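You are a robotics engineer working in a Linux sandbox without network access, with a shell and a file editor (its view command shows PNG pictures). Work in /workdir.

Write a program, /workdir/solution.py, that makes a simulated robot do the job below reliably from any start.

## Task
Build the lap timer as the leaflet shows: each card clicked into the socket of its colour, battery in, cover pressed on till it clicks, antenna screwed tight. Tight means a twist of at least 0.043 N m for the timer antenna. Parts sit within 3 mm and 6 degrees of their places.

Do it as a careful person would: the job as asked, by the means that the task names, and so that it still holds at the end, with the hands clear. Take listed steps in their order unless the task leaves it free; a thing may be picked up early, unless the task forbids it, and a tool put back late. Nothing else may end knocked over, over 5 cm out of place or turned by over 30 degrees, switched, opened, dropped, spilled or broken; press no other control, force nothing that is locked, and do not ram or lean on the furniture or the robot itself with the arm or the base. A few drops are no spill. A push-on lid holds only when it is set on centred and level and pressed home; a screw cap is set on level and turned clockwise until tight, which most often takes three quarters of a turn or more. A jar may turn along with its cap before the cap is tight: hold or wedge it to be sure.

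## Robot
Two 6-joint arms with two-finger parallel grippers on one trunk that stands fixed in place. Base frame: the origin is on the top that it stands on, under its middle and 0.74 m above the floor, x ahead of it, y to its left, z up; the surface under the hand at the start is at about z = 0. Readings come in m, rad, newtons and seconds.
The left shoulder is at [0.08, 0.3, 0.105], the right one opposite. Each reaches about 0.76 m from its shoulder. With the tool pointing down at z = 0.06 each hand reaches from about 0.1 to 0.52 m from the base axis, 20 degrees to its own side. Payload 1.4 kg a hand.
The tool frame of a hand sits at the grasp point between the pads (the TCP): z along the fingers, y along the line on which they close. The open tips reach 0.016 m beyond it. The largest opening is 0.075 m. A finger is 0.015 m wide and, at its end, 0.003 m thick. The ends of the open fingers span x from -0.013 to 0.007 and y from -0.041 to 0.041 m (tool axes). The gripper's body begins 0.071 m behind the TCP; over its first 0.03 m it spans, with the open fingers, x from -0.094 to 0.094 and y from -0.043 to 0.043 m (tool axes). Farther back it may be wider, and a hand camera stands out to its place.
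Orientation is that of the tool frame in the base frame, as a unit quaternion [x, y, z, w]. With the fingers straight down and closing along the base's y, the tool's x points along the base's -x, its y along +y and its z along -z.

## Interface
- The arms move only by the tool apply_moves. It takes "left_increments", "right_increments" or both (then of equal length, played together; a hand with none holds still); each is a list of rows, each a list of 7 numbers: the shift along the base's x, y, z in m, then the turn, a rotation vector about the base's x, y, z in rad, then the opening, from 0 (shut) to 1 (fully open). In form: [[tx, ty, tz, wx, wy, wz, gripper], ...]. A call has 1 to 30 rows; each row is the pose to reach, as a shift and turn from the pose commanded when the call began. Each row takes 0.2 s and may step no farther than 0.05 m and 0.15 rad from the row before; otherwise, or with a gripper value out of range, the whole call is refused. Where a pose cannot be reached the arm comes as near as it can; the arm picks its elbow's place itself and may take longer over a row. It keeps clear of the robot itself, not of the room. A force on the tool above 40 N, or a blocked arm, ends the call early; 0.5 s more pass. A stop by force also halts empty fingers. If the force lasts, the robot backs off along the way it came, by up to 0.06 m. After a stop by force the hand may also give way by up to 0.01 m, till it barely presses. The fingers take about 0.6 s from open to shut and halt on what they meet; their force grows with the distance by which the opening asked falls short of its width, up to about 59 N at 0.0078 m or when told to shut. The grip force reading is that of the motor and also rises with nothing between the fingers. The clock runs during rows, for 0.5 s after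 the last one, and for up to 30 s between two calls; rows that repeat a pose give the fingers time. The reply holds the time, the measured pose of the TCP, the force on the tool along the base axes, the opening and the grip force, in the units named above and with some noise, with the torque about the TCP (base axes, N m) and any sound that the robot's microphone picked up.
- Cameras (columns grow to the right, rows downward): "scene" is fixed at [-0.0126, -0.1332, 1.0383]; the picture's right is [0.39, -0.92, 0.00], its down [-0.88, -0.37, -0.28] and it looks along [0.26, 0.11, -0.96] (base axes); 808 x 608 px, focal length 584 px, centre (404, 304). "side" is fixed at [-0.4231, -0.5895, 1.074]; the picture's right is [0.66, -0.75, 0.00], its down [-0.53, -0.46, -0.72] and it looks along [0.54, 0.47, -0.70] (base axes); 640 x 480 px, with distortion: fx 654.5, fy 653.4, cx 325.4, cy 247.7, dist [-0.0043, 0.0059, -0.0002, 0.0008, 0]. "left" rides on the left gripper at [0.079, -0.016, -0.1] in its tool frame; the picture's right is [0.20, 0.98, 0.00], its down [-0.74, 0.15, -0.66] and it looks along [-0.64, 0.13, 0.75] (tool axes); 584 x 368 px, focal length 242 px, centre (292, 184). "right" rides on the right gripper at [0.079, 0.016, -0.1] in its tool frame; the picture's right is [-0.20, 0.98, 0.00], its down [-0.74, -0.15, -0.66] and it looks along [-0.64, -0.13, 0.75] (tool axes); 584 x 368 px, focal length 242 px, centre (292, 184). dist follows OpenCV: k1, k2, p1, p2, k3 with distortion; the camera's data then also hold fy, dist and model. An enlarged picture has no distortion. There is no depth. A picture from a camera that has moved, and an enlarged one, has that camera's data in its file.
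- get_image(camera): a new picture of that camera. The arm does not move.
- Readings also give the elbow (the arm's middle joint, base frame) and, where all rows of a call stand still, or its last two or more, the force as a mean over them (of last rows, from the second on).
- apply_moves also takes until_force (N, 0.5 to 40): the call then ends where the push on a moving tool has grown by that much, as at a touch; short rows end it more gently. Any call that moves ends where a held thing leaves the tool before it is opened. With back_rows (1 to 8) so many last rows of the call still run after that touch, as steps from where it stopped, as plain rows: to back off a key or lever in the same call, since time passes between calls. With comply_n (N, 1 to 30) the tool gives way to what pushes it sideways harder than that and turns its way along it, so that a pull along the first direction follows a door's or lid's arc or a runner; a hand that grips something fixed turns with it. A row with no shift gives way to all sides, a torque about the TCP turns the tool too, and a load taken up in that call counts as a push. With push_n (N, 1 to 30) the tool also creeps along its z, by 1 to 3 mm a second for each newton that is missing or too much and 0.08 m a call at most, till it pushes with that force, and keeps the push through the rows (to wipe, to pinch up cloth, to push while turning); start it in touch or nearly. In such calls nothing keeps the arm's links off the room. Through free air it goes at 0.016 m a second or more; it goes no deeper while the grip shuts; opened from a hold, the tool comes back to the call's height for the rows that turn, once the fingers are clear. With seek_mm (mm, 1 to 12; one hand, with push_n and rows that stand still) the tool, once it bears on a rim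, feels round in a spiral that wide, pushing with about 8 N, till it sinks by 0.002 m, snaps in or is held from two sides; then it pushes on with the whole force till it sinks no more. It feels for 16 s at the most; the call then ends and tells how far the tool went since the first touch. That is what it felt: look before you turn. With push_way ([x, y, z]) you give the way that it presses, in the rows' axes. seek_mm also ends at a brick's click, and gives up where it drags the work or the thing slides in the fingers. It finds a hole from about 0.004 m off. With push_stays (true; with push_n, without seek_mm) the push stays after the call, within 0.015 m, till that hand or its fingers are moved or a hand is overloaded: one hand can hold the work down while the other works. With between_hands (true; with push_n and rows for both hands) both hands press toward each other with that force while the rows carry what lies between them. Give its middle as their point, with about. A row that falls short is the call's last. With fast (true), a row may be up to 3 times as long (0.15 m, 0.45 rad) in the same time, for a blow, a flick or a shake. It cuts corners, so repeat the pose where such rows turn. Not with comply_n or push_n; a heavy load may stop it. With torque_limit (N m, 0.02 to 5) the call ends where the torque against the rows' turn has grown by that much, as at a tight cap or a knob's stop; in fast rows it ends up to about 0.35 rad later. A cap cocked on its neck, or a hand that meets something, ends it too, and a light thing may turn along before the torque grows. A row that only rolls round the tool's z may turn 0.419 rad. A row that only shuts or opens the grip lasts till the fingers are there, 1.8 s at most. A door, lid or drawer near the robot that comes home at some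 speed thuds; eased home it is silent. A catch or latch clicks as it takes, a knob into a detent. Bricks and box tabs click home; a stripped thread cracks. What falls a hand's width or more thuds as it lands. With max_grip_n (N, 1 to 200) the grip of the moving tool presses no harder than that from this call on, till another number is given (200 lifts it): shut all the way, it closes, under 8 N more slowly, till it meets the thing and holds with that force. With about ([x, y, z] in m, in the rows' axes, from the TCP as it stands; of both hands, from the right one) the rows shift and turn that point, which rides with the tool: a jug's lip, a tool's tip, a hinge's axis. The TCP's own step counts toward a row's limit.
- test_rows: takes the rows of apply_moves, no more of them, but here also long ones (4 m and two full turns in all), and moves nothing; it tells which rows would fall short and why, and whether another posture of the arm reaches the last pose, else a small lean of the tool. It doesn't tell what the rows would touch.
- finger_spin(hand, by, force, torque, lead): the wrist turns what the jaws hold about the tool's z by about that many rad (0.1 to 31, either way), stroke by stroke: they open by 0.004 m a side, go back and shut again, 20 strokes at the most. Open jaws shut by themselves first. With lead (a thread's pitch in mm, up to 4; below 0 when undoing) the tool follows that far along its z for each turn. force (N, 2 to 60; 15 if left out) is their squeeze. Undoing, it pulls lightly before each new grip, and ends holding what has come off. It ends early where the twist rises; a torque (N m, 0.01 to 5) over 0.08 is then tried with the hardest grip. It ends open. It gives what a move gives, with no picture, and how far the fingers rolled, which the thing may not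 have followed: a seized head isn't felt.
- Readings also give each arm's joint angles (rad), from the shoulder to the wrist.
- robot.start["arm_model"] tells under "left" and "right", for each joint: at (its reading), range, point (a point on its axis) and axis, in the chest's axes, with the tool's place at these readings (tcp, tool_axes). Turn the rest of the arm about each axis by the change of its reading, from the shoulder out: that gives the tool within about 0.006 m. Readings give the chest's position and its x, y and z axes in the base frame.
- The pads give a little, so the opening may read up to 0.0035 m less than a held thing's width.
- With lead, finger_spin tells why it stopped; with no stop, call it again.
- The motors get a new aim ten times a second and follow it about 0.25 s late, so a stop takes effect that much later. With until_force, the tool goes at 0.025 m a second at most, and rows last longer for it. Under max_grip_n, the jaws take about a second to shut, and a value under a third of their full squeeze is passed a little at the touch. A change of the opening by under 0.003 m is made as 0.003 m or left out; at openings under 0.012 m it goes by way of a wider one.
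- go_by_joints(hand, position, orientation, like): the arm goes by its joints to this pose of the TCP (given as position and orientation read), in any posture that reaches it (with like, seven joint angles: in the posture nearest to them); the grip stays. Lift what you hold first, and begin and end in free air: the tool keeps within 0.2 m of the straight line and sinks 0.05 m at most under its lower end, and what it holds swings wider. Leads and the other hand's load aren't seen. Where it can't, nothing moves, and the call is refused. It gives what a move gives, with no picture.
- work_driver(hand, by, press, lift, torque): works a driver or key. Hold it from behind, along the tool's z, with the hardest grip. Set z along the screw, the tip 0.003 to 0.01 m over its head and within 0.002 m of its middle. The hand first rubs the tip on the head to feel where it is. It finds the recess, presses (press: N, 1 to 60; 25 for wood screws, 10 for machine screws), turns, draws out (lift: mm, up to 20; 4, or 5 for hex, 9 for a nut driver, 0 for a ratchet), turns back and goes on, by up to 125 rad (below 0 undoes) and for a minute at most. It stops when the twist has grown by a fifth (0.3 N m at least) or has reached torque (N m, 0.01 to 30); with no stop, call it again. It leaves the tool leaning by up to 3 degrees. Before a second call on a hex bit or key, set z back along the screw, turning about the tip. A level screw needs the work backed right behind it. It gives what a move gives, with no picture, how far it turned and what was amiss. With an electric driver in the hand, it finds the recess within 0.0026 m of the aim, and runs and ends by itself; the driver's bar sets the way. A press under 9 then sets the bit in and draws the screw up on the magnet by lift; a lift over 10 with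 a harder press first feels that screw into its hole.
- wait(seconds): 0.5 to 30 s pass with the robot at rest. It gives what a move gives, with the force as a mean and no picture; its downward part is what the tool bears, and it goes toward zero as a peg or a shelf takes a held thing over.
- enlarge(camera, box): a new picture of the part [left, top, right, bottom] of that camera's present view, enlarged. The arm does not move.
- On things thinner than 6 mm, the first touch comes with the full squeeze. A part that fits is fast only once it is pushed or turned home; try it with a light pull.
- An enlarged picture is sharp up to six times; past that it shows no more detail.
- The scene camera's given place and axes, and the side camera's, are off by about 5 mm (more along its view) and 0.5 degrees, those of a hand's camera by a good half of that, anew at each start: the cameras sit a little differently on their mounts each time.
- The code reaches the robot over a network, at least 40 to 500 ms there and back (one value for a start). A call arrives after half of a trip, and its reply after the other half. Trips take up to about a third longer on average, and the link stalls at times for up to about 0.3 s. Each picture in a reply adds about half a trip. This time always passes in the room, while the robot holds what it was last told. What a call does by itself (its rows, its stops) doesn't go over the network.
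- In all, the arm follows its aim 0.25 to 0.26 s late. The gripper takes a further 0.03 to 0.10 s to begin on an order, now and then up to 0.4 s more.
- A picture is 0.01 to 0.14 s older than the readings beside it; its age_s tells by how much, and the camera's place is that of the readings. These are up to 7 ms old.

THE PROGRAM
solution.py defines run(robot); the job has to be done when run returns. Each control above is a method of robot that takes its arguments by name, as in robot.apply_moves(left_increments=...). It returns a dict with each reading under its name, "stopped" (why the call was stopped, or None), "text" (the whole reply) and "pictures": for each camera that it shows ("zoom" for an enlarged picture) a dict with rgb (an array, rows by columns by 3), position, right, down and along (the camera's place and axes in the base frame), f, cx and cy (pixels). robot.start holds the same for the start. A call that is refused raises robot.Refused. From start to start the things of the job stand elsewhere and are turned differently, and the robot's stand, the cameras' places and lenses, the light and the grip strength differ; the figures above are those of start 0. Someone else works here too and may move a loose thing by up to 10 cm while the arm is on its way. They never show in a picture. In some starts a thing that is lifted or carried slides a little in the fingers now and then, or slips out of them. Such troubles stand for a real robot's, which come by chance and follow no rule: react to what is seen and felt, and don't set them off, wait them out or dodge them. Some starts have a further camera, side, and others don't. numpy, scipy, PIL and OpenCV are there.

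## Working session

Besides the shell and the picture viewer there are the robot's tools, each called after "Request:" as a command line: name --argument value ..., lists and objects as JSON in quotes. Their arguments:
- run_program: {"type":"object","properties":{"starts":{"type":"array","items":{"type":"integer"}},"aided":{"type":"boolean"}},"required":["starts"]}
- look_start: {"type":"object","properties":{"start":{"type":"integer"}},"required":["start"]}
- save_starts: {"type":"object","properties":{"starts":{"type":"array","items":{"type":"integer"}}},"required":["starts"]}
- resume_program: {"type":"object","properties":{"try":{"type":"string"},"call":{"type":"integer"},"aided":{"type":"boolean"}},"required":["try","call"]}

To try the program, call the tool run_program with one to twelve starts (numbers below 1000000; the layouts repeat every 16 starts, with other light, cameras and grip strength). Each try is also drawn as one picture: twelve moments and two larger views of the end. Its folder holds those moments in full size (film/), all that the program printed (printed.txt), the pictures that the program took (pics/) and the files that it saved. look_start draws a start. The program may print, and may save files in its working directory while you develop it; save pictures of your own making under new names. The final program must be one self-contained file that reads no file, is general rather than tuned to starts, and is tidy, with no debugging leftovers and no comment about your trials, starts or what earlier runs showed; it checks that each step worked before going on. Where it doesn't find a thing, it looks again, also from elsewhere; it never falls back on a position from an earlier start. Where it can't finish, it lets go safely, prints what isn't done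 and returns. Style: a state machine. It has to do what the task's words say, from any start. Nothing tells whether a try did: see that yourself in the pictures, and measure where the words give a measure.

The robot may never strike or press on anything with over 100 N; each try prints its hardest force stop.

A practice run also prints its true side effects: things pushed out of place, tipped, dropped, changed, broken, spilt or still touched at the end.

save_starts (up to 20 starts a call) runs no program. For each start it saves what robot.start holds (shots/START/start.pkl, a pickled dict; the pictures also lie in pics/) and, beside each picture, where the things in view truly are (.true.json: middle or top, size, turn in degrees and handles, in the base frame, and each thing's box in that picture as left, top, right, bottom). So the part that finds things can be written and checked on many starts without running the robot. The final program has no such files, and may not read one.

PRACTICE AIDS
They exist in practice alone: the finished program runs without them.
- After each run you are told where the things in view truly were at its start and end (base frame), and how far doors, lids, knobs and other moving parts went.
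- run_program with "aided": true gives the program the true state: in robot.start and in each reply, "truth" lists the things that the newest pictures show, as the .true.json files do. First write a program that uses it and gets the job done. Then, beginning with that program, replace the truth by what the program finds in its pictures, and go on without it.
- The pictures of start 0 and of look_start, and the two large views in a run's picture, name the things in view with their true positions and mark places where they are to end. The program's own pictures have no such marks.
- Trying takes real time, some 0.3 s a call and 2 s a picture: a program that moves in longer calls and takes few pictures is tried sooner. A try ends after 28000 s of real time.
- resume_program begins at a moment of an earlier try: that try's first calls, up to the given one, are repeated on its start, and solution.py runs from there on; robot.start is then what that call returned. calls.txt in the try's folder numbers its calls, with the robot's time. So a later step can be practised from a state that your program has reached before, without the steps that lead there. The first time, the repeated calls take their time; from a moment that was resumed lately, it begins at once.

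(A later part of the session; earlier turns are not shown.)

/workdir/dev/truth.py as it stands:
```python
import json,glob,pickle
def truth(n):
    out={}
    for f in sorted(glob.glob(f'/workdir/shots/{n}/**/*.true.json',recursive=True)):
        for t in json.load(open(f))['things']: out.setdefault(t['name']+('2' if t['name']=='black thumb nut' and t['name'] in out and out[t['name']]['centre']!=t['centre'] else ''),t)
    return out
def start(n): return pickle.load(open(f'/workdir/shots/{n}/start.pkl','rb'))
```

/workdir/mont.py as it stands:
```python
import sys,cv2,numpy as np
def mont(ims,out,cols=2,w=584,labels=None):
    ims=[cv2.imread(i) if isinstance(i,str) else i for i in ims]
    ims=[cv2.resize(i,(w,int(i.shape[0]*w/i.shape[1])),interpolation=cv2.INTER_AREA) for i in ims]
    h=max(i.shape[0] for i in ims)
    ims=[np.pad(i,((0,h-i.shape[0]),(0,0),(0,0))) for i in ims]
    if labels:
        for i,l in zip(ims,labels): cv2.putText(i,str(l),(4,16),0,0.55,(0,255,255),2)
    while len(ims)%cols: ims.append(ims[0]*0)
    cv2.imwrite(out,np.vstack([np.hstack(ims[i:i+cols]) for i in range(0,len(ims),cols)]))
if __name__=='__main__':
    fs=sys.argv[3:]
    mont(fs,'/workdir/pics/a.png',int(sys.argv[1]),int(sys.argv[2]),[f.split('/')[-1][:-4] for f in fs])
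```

```bash
cd /workdir; ls runs | tail -30 | tr '\n' ' '; grep -n "cover" runs/026_start39/log.txt | head -70; cat dev/show.py; cat dev/load.py
```

```text
020_start7 020_start9 021_start9 022_start9 023_start2 024_start2 025_start14 025_start16 025_start17 025_start2 025_start21 025_start22 025_start23 025_start26 025_start28 025_start3 025_start31 025_start8 026_start19 026_start32 026_start33 026_start34 026_start36 026_start37 026_start38 026_start39 026_start41 026_start43 026_start45 026_start47 15:      fit#13 [15] cover q 0.68 n 208 moved [14.7  0.5  0.2  0.2 -0.3 -1.8] at [235.3  84.8  18.7] 4.3s
16:      fit#14 [16] cover q 0.16 n 54 moved [-11.3  -9.2   2.4  -0.3  -1.3   8.3] at [337.4  72.   20.9] 5.8s
17:      fit#15 [17] cover q 0.16 n 55 moved [ 1.9 -8.9 -4.3 -3.4 -9.4 -7.1] at [256.9 153.9  14.2] 3.6s
18:      fit#16 [18] cover q 0.39 n 116 moved [-16.3  -0.7  -0.8   0.4  -1.1  -1.7] at [200.3  89.2  17.7] 3.3s
19:      fit#17 [19] cover q 0.04 n 14 moved [-0.1 -0.7 -0.4 -0.5  0.   0.2] at [338.5 129.5  18.1] 3.2s
21:  things [('timer', [234, 282, 2, -90]), ('holder', [363, 293, 0, 108]), ('red card', [260, -17, 6, -52]), ('yellow card', [416, 139, 5, -67]), ('green card', [184, 298, 9, 167]), ('blue card', [391, -18, 7, 116]), ('white card', [389, 49, 6, 178]), ('battery', [105, -6, 11, 45]), ('cover', [235, 85, 18, 173]), ('antenna', [333, 386, 41, 1]), ('leaflet', [464, 150, 0, -3])]
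462:      fit#209 [207] cover q 0.68 n 208 moved [14.7  0.2  0.3  0.2 -0.3  2.4] at [235.5  80.4  18.8] 1.9s
463:      fit#210 [208] cover q 0.20 n 68 moved [-14.   -2.4  -1.3   0.1  -1.2   2.5] at [344.2  65.9  17.2] 4.6s
464:      fit#211 [209] cover q 0.40 n 119 moved [-16.7  -0.2  -1.    0.5  -1.2   2.5] at [200.5  85.3  17.5] 1.9s
465:      fit#212 [210] cover q 0.10 n 35 moved [ 0.7 -0.4  0.9 -1.1 -1.8 -1.7] at [276.2 144.8  19.4] 2.9s
466:      fit#213 [211] cover q 0.14 n 39 moved [-5.8  9.6  0.2 -0.4 -4.1 -7.6] at [290.4   0.2  18.7] 2.4s
467:APPROACH cover call=669 t=1192 real=2004
469:      fit#214 [212] cover q 1.00 n 195 moved [0.6 1.4 0.5 0.  0.2 2.4] at [228.7  79.2  19. ] 0.2s
471:GRASP cover call=673 t=1209 real=2016
473:      fit#215 [213] cover q 1.00 n 205 moved [ 0.3 -0.6  0.1  0.2  0.1 -0.1] at [235.2  81.5  56.4] 0.1s
474:ALIGN cover call=681 t=1222 real=2033
475:  FORCED DROP cover ALIGN [236. 150.  82.]
476:  !! Trouble('the cover slipped from the left hand')
477:RECOVER cover call=684 t=1231 real=2043
479:FIND cover call=685 t=1233 real=2044
480:      fit#216 [215] cover q 0.44 n 148 moved [0.4 1.2 0.4 0.  1.6 1. ] at [201.1  69.1  18.9] 1.6s
481:      fit#217 [216] cover q 0.10 n 34 moved [ 4.4  0.9  1.6 -0.2 -2.   1.5] at [259.6  43.1  20.1] 1.5s
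482:      fit#218 [217] cover q 0.02 n 7 moved [-1.6 -0.2 -1.   0.6  0.4  1.3] at [115.  138.8  17.5] 1.5s
483:      fit#219 [218] cover q 0.10 n 34 moved [ 0.2 -0.4  1.   2.9 -2.3 -1.7] at [256.4 116.2  19.5] 1.3s
484:      fit#220 [219] cover q 0.02 n 7 moved [-0.9 -1.  -1.4 -0.3 -0.3  1.5] at [94.3 40.7 17.1] 1.9s
485:      fit#221 [221] cover q 0.35 n 119 moved [ 0.6  2.1  1.3 -1.4  0.6  0.8] at [200.6  68.4  19.8] 1.7s
486:      fit#222 [222] cover q 0.08 n 27 moved [ 0.2  4.4  4.   1.7 -0.1  1.4] at [263.9  38.1  22.5] 3.3s
487:      fit#223 [223] cover q 0.12 n 39 moved [-0.3  3.8  8.8 -3.  -0.8  4.3] at [162.5 157.7  27.3] 1.4s
488:      fit#224 [224] cover q 0.03 n 11 moved [ 1.2 -1.9 -1.8 -0.6 -1.1 -0.1] at [ 75.2 102.1  16.7] 5.6s
489:      fit#225 [225] cover q 0.12 n 40 moved [ 2.3  4.2 -3.7 -2.4 -1.1 -6. ] at [255.5 109.5  14.8] 5.2s
490:      fit#226 [227] cover q 0.36 n 122 moved [ 1.1  0.2 -9.8  0.7  1.6  1.3] at [200.9  70.3   8.7] 5.4s
491:      fit#227 [228] cover q 0.10 n 35 moved [ 4.7  0.9  1.7 -0.2 -2.5  1.6] at [259.4  43.2  20.2] 2.6s
492:      fit#228 [229] cover q 0.12 n 40 moved [ 1.3 -5.5 -2.2 -1.7 -6.1  6.1] at [267.5 117.3  16.3] 3.1s
493:      fit#229 [230] cover q 0.09 n 30 moved [-2.1  0.3 -0.5  0.4 -0.4  1.3] at [133.8  98.8  18. ] 5.7s
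494:      fit#230 [231] cover q 0.05 n 18 moved [-0.1 -0.8  0.5 -0.1 -0.6  1.3] at [342.4   6.7  19. ] 2.3s
495:      fit#231 [233] cover q 0.39 n 131 moved [-0.9  4.2  4.7 -2.2 -0.4  1.6] at [199.1  65.8  23.2] 3.8s
496:      fit#232 [234] cover q 0.10 n 30 moved [ 0.6  4.5  5.4  1.4 -0.8  1.9] at [265.6  36.2  23.9] 3.5s
497:      fit#233 [235] cover q 0.10 n 32 moved [ 0.5  3.1  5.9  0.3  0.7 -4.2] at [134.5  93.2  24.4] 1.7s
498:      fit#234 [236] cover q 0.18 n 61 moved [-0.3  1.1  0.2 -6.1  0.5  1.7] at [168.9 160.3  18.7] 2.3s
499:      fit#235 [237] cover q 0.11 n 37 moved [ 2.9  3.7 -4.7 -3.5 -1.4 -7. ] at [251.7 109.9  13.8] 4.7s
500:      fit#236 [239] cover q 0.35 n 90 moved [-0.9  1.3 -3.  -0.3  1.   1.3] at [202.3  67.4  15.5] 4.7s
501:      fit#237 [239] cover q 0.35 n 90 moved [-7.7  3.1 -2.7 -0.3  0.9 -3.6] at [202.1  67.4  15.8] 4.0s
502:      fit#238 [240] cover q 0.03 n 4 moved [-0.1 -1.1  0.4 -0.  -0.3  0.1] at [252.7  25.8  18.9] 5.0s
503:      fit#239 [240] cover q 0.03 n 3 moved [ 0.9  1.7 -0.1 -0.  -1.4 -0.1] at [262.3  18.3  18.4] 4.8s
504:      fit#240 [241] cover q 0.15 n 34 moved [-5.3  1.4  1.4 -0.6  1.2  0.9] at [132.2  97.5  19.9] 1.3s
505:      fit#241 [241] cover q 0.16 n 34 moved [-3.8 -3.   1.9 -2.3  3.2 -4.9] at [120.6 102.5  20.4] 1.3s
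506:      fit#242 [242] cover q 0.28 n 25 moved [ 1.1 -2.6  0.6  8.4 -4.6 -0.9] at [313.3  62.5  19.1] 4.3s
507:      fit#243 [242] cover q 0.26 n 24 moved [-1.2 -1.4  0.2  7.4 -5.9  2.6] at [323.2  75.4  18.7] 3.3s
508:      fit#244 [243] cover q 0.07 n 22 moved [ 0.4 -1.1  0.3  2.  -1.  -4.8] at [181.1 145.2  18.8] 2.8s
509:      fit#245 [243] cover q 0.19 n 65 moved [-2.9 -0.8 -1.  -1.  -9.3 -8.7] at [180.  154.   17.5] 2.6s
510:      fit#246 [246] cover q 0.31 n 84 moved [-0.1  1.3  0.8 -2.4  2.3  1. ] at [201.6  68.8  19.3] 4.0s
511:      fit#247 [246] cover q 0.30 n 81 moved [6.  2.7 0.9 0.  1.2 1. ] at [201.5  68.1  19.4] 4.3s
512:      fit#248 [247] cover q 0.02 n 5 moved [-0.1 -0.9  0.2 -0.8 -0.6  0.7] at [276.9  14.3  18.7] 4.7s
513:      fit#249 [247] cover q 0.03 n 5 moved [ 3.2  3.9 -0.5 -1.2  2.4  2.5] at [267.2   9.7  18. ] 3.7s
514:      fit#250 [248] cover q 0.02 n 6 moved [-1.4 -1.8  0.4  1.   1.1 -0.7] at [309.7  69.7  18.9] 3.4s
515:      fit#251 [248] cover q 0.02 n 4 moved [-0.1 -0.7  0.2  0.3  1.1  0.4] at [308.3  83.4  18.7] 3.8s
516:      fit#252 [249] cover q 0.17 n 29 moved [-6.9 -5.   0.   3.  -5.5 -6.5] at [203.4 -12.4  18.5] 3.7s
517:      fit#253 [249] cover q 0.20 n 29 moved [ 8.9 -0.4  0.4 -0.8  1.1  6. ] at [196.8  -8.5  18.9] 4.5s
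518:      fit#254 [250] cover q 0.28 n 50 moved [0.6 2.1 2.4 7.2 0.2 1.1] at [142.6  92.3  20.9] 3.6s
519:      fit#255 [250] cover q 0.16 n 31 moved [ 1.   0.7 -0.4 -8.2  2.  -0.2] at [130.8 103.8  18.1] 4.6s
520:      fit#256 [254] cover q 0.35 n 59 moved [ 3.6 -8.9 -0.2 -1.6 -1.9 -7.5] at [196.8  69.5  18.3] 3.3s
521:      fit#257 [254] cover q 0.13 n 22 moved [-0.1  0.  -1.1  0.9 -1.  -1. ] at [196.1  56.   17.4] 1.7s
522:      fit#258 [255] cover q 0.07 n 22 moved [-0.2 -0.3 -0.8 -0.7 -0.   1.1] at [286.3  30.2  17.7] 2.6s
523:      fit#259 [255] cover q 0.07 n 22 moved [-0.6  0.3 -0.7 -0.5  0.   1. ] at [292.5  27.5  17.8] 4.0s
524:      fit#260 [256] cover q 0.14 n 37 moved [ 1.7 -2.3  0.3 -3.4  5.9 -1.9] at [234.8 -19.4  18.8] 4.2s
525:      fit#261 [256] cover q 0.14 n 37 moved [-0.6 -5.   1.1  0.2 -2.2  1.1] at [228.3 -26.7  19.6] 5.2s
526:      fit#262 [257] cover q 0.10 n 17 moved [ 1.2  3.4 -0.8  2.1  1.3  1.5] at [252.5 106.9  17.7] 4.4s
527:      fit#263 [257] cover q 0.25 n 41 moved [ 1.6 -4.6 -2.  11.7  7.  -4.6] at [272.8 108.8  16.5] 5.1s
530:RECOVER cover call=747 t=1416 real=2497
531:FIND cover call=747 t=1416 real=2497
# usage: show.py run fit#... : draws fits on their views
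exec(open('/workdir/dev/load.py').read())
SH={t.name:t.shape for t in [make_timer(),make_holder(),make_battery(),make_cover(),make_antenna()]+[make_card(c) for c in CARD_COLOURS]}
def loadview(run,vid,pose=None):
    d=pickle.load(open(f'{run}/v{vid:03d}.pkl','rb')); pic=dict(d['pic'],rgb=cv2.imread(f'{run}/v{vid:03d}.png')[...,::-1])
    scr=[]
    if d['screens']:
        for p,m in d['screens']:
            w=min(d['hands'],key=lambda h:apart(inv(d['pose'])@h[1],p)[0])[0]; scr.append((hand_shape(w),p,m))
    return View(pic,d['gains'],d['pose'] if pose is None else pose,scr,d.get('balls',np.zeros((0,4))))
def loadfit(run,k):
    f=pickle.load(open(f'{run}/fits.pkl','rb'))[k]
    return f,[loadview(run,v,p) for v,p,_ in f['views']]
if __name__=='__main__':
    run=glob.glob('/workdir/runs/*'+sys.argv[1])[-1]; ims=[]
    for k in sys.argv[2:]:
        if k[0]=='v': ims.append(cv2.imread(f'{run}/v{int(k[1:]):03d}.png')); continue
        f,views=loadfit(run,int(k))
        for v in views: ims.append(draw(v,SH[f['name']],f['result'][0],others=[(SH[n],p) for n,p in f['others']]))
    mont(ims,'/workdir/pics/a.png',min(len(ims),2) if len(ims)<5 else 3,584 if len(ims)<5 else 480)
import sys,pickle,time; sys.path.append('/workdir')
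from mont import mont
import glob
for f in sorted(glob.glob('/workdir/src/p*.py')): exec(compile(open(f).read(),f,'exec'))
np.set_printoptions(precision=4,suppress=True,linewidth=200)
def draw(view,shape,pose,im=None,others=()):
    if im is None: im=np.clip(view.rgb,0,255).astype(np.uint8)[...,::-1].copy()
    placed=inv(view.pose)@pose; pts=shape.outline(inv(placed)[:3,3])[0]; seen=carry(placed,pts)
    keep=view.uncovered(seen,others)
    e=measure_edges(view,shape,pose,1*MM,others)
    if e is None: return im
    for u,o,k,s in zip(view.pixel(seen[keep]),*e[1:]):
        cv2.circle(im,tuple(int(a) for a in (u-.5)*16),12,(255,255,0) if k>.15 and abs(o)<max(1.2,.35*MM*s) else (255,0,255),-1,cv2.LINE_AA,4)
    return im
```

```bash
cd /workdir; OMP_NUM_THREADS=1 python3 dev/show.py 026_start39 v207 v212 v215 v221 v239 v246 v254 v134 v170
```

```text
(no output)
```

View /workdir/pics/a.png

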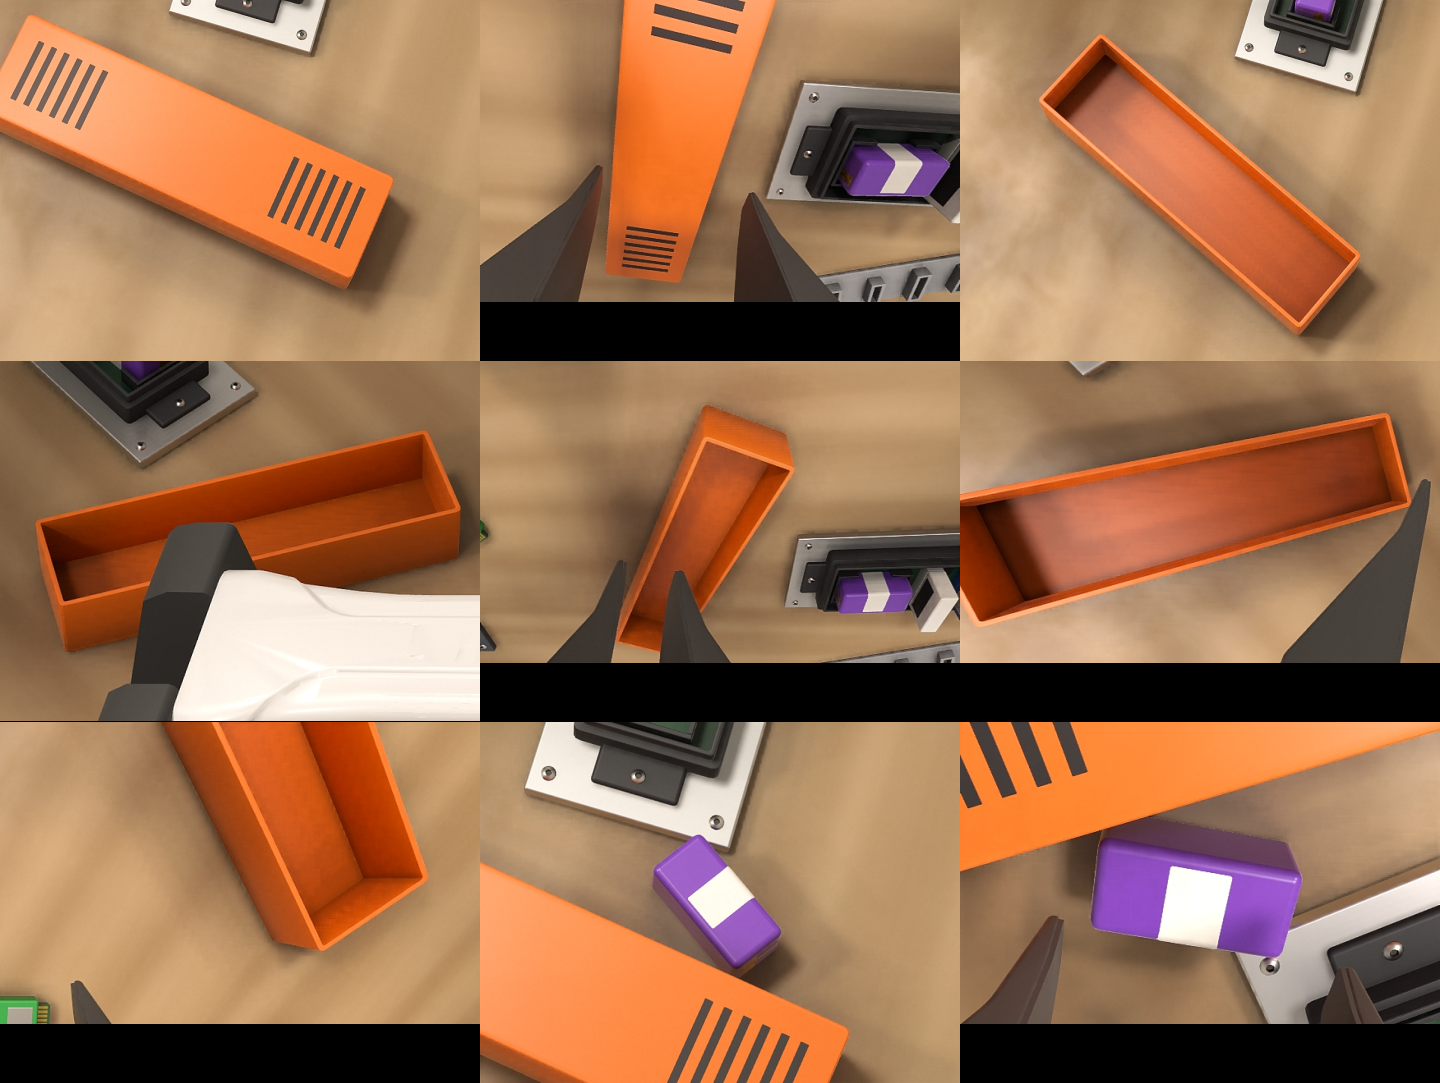

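```bash
cd /workdir; cat dev/pl1.py; cat dev/sub.py
```

```text
from load import *
from truth import *
import os
class R:
    class Refused(Exception): pass
    def test_rows(self,**k): return dict(text='')
def setup(n):
    r=R(); r.start=start(n); job=Job(r); tr={}
    for k in range(n%16,56,16): tr={**truth(k),**tr}
    for a in job.arms: a.joints=a.aim=REST.copy()
    for t in job.things:
        if t in (job.timer,job.stand,job.fence,job.eyes.rig): continue
        w=[x for name,x in tr.items() if t.name.split()[0] in name and 'broken' not in name and 'leaflet' not in name and 'thumb' not in name]
        if not w: print('no truth',t.name); continue
        w=w[0]; t.pose=frame(origin=(*w['centre'][:2],t.height))@turn(Z,w['yaw']*DEG)
        if getattr(t,'kind','')=='card':
            t.pose=t.pose@shift(-3.7)
            if w['tilt']!=90: t.pose[2,3]=w['centre'][2]+.001
    for name,w in tr.items():
        if 'leaflet' in name: t=make_leaflet(); t.pose=frame(origin=(*w['centre'][:2],0))@turn(Z,(w['yaw']+90)*DEG)@shift(-97); job.things.append(t)
        if 'guard' in name: job.eyes.rig.pose=frame(origin=(*w['centre'][:2],.1))
    TM=pickle.load(open('timers.pkl','rb')) if os.path.exists('timers.pkl') else {}
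    if n%16 not in TM:
        best=[]
        for k in range(n%16,56,16):
          for cam in ('scene','side'):
            p=start(k)['pictures'][cam]; v=View(p,white_balance([p]),camera_pose(p)); best+=search(v,job.timer.shape,BENCH_AREA,0,job.timer.attitudes,job.timer.cell)
        P=max(best,key=lambda b:b[0])[1]; TM[n%16]=P@turn(Z,np.pi); pickle.dump(TM,open('timers.pkl','wb'))
    job.timer.pose=TM[n%16]
    return job
def simulate(job):
    out=''; pl=job.planner
    for part in job.parts:
        if part.pose is None: continue
        out+=f' |{part.name[:3]}'
        try:
            for k in range(4):
                g=pl.best_grip(part); arm=g.arm; out+=f' {arm.side[0].upper()}{g.score:.0f}'+('' if g.tool[2,2]<-.99 else 't')
                arm.opening=arm.width=g.opening; q=arm.solve([shift(z=HOVER)@g.tool])[0]; arm.route(q); arm.joints=q
                if g.sweep is not None: out+=f'N{g.sweep.round(3)}'; part.pose=frame(origin=g.sweep)@part.pose; arm.joints=REST; continue
                arm.held,arm.in_hand=part,g.in_hand; arm.opening=0; arm.width=g.width
                if g.direct: break
                tool=pl.free_place(arm); arm.route(arm.solve([shift(z=HOVER)@tool])[0]); part.pose=tool@g.in_hand; arm.held=None; arm.joints=REST
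            L,Rr=job.arms
            if part.kind=='card':
                hold=pl.taking_for(part); out+=' h%d/%d'%([i for i,t in enumerate(part.takings) if t is hold][0],1000*max([-1]+[r[0] for r in pl.reaches(part,inv(hold))])); a,b=pl.meeting(hold); Rr.route(a); Rr.joints=a; L.opening=L.width=.026; L.route(b); L.joints=b; Rr.held=None; Rr.joints=Rr.solve([Rr.tool@shift(z=-STANDOFF)])[0]; L.held,L.in_hand=part,inv(hold); L.opening=0; L.width=.011
            seat=pl.seat_for(part,L.in_hand)
            if seat is None: raise Trouble("no seat")
            pass; qs=L.solve(stroke(seat@inv(L.in_hand),(lead_in(part),0)),spare=0); Rr.route(REST); Rr.joints=REST; L.route(qs[0]); L.joints=qs[0]; q=pl.lookout(part,seat)
            if q is None: out+=' NOLOOK'
            else: Rr.route(q); Rr.joints=q
            part.pose=seat; part.fitted=True
        except Trouble as e: out+=f' !!{e}'
        for a in job.arms: a.held=None; a.joints=REST
    return out
if __name__=='__main__':
  for n in map(int,sys.argv[1:]):
    job=setup(n); t0=time.time()
    print(n,job.timer.pose[:2,3].round(2),[len(vantages(a,job.timer.pose[:3,3],(.2,.28 if a.sign>0 else .38))) for a in job.arms],simulate(job),f'{time.time()-t0:.0f}s',flush=True)
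def sub(p,*pairs):
    p='/workdir/'+p; s=open(p).read()
    for a,b in pairs:
        assert s.count(a)==1,(p,a,s.count(a))
        s=s.replace(a,b)
    open(p,'w').write(s)
```

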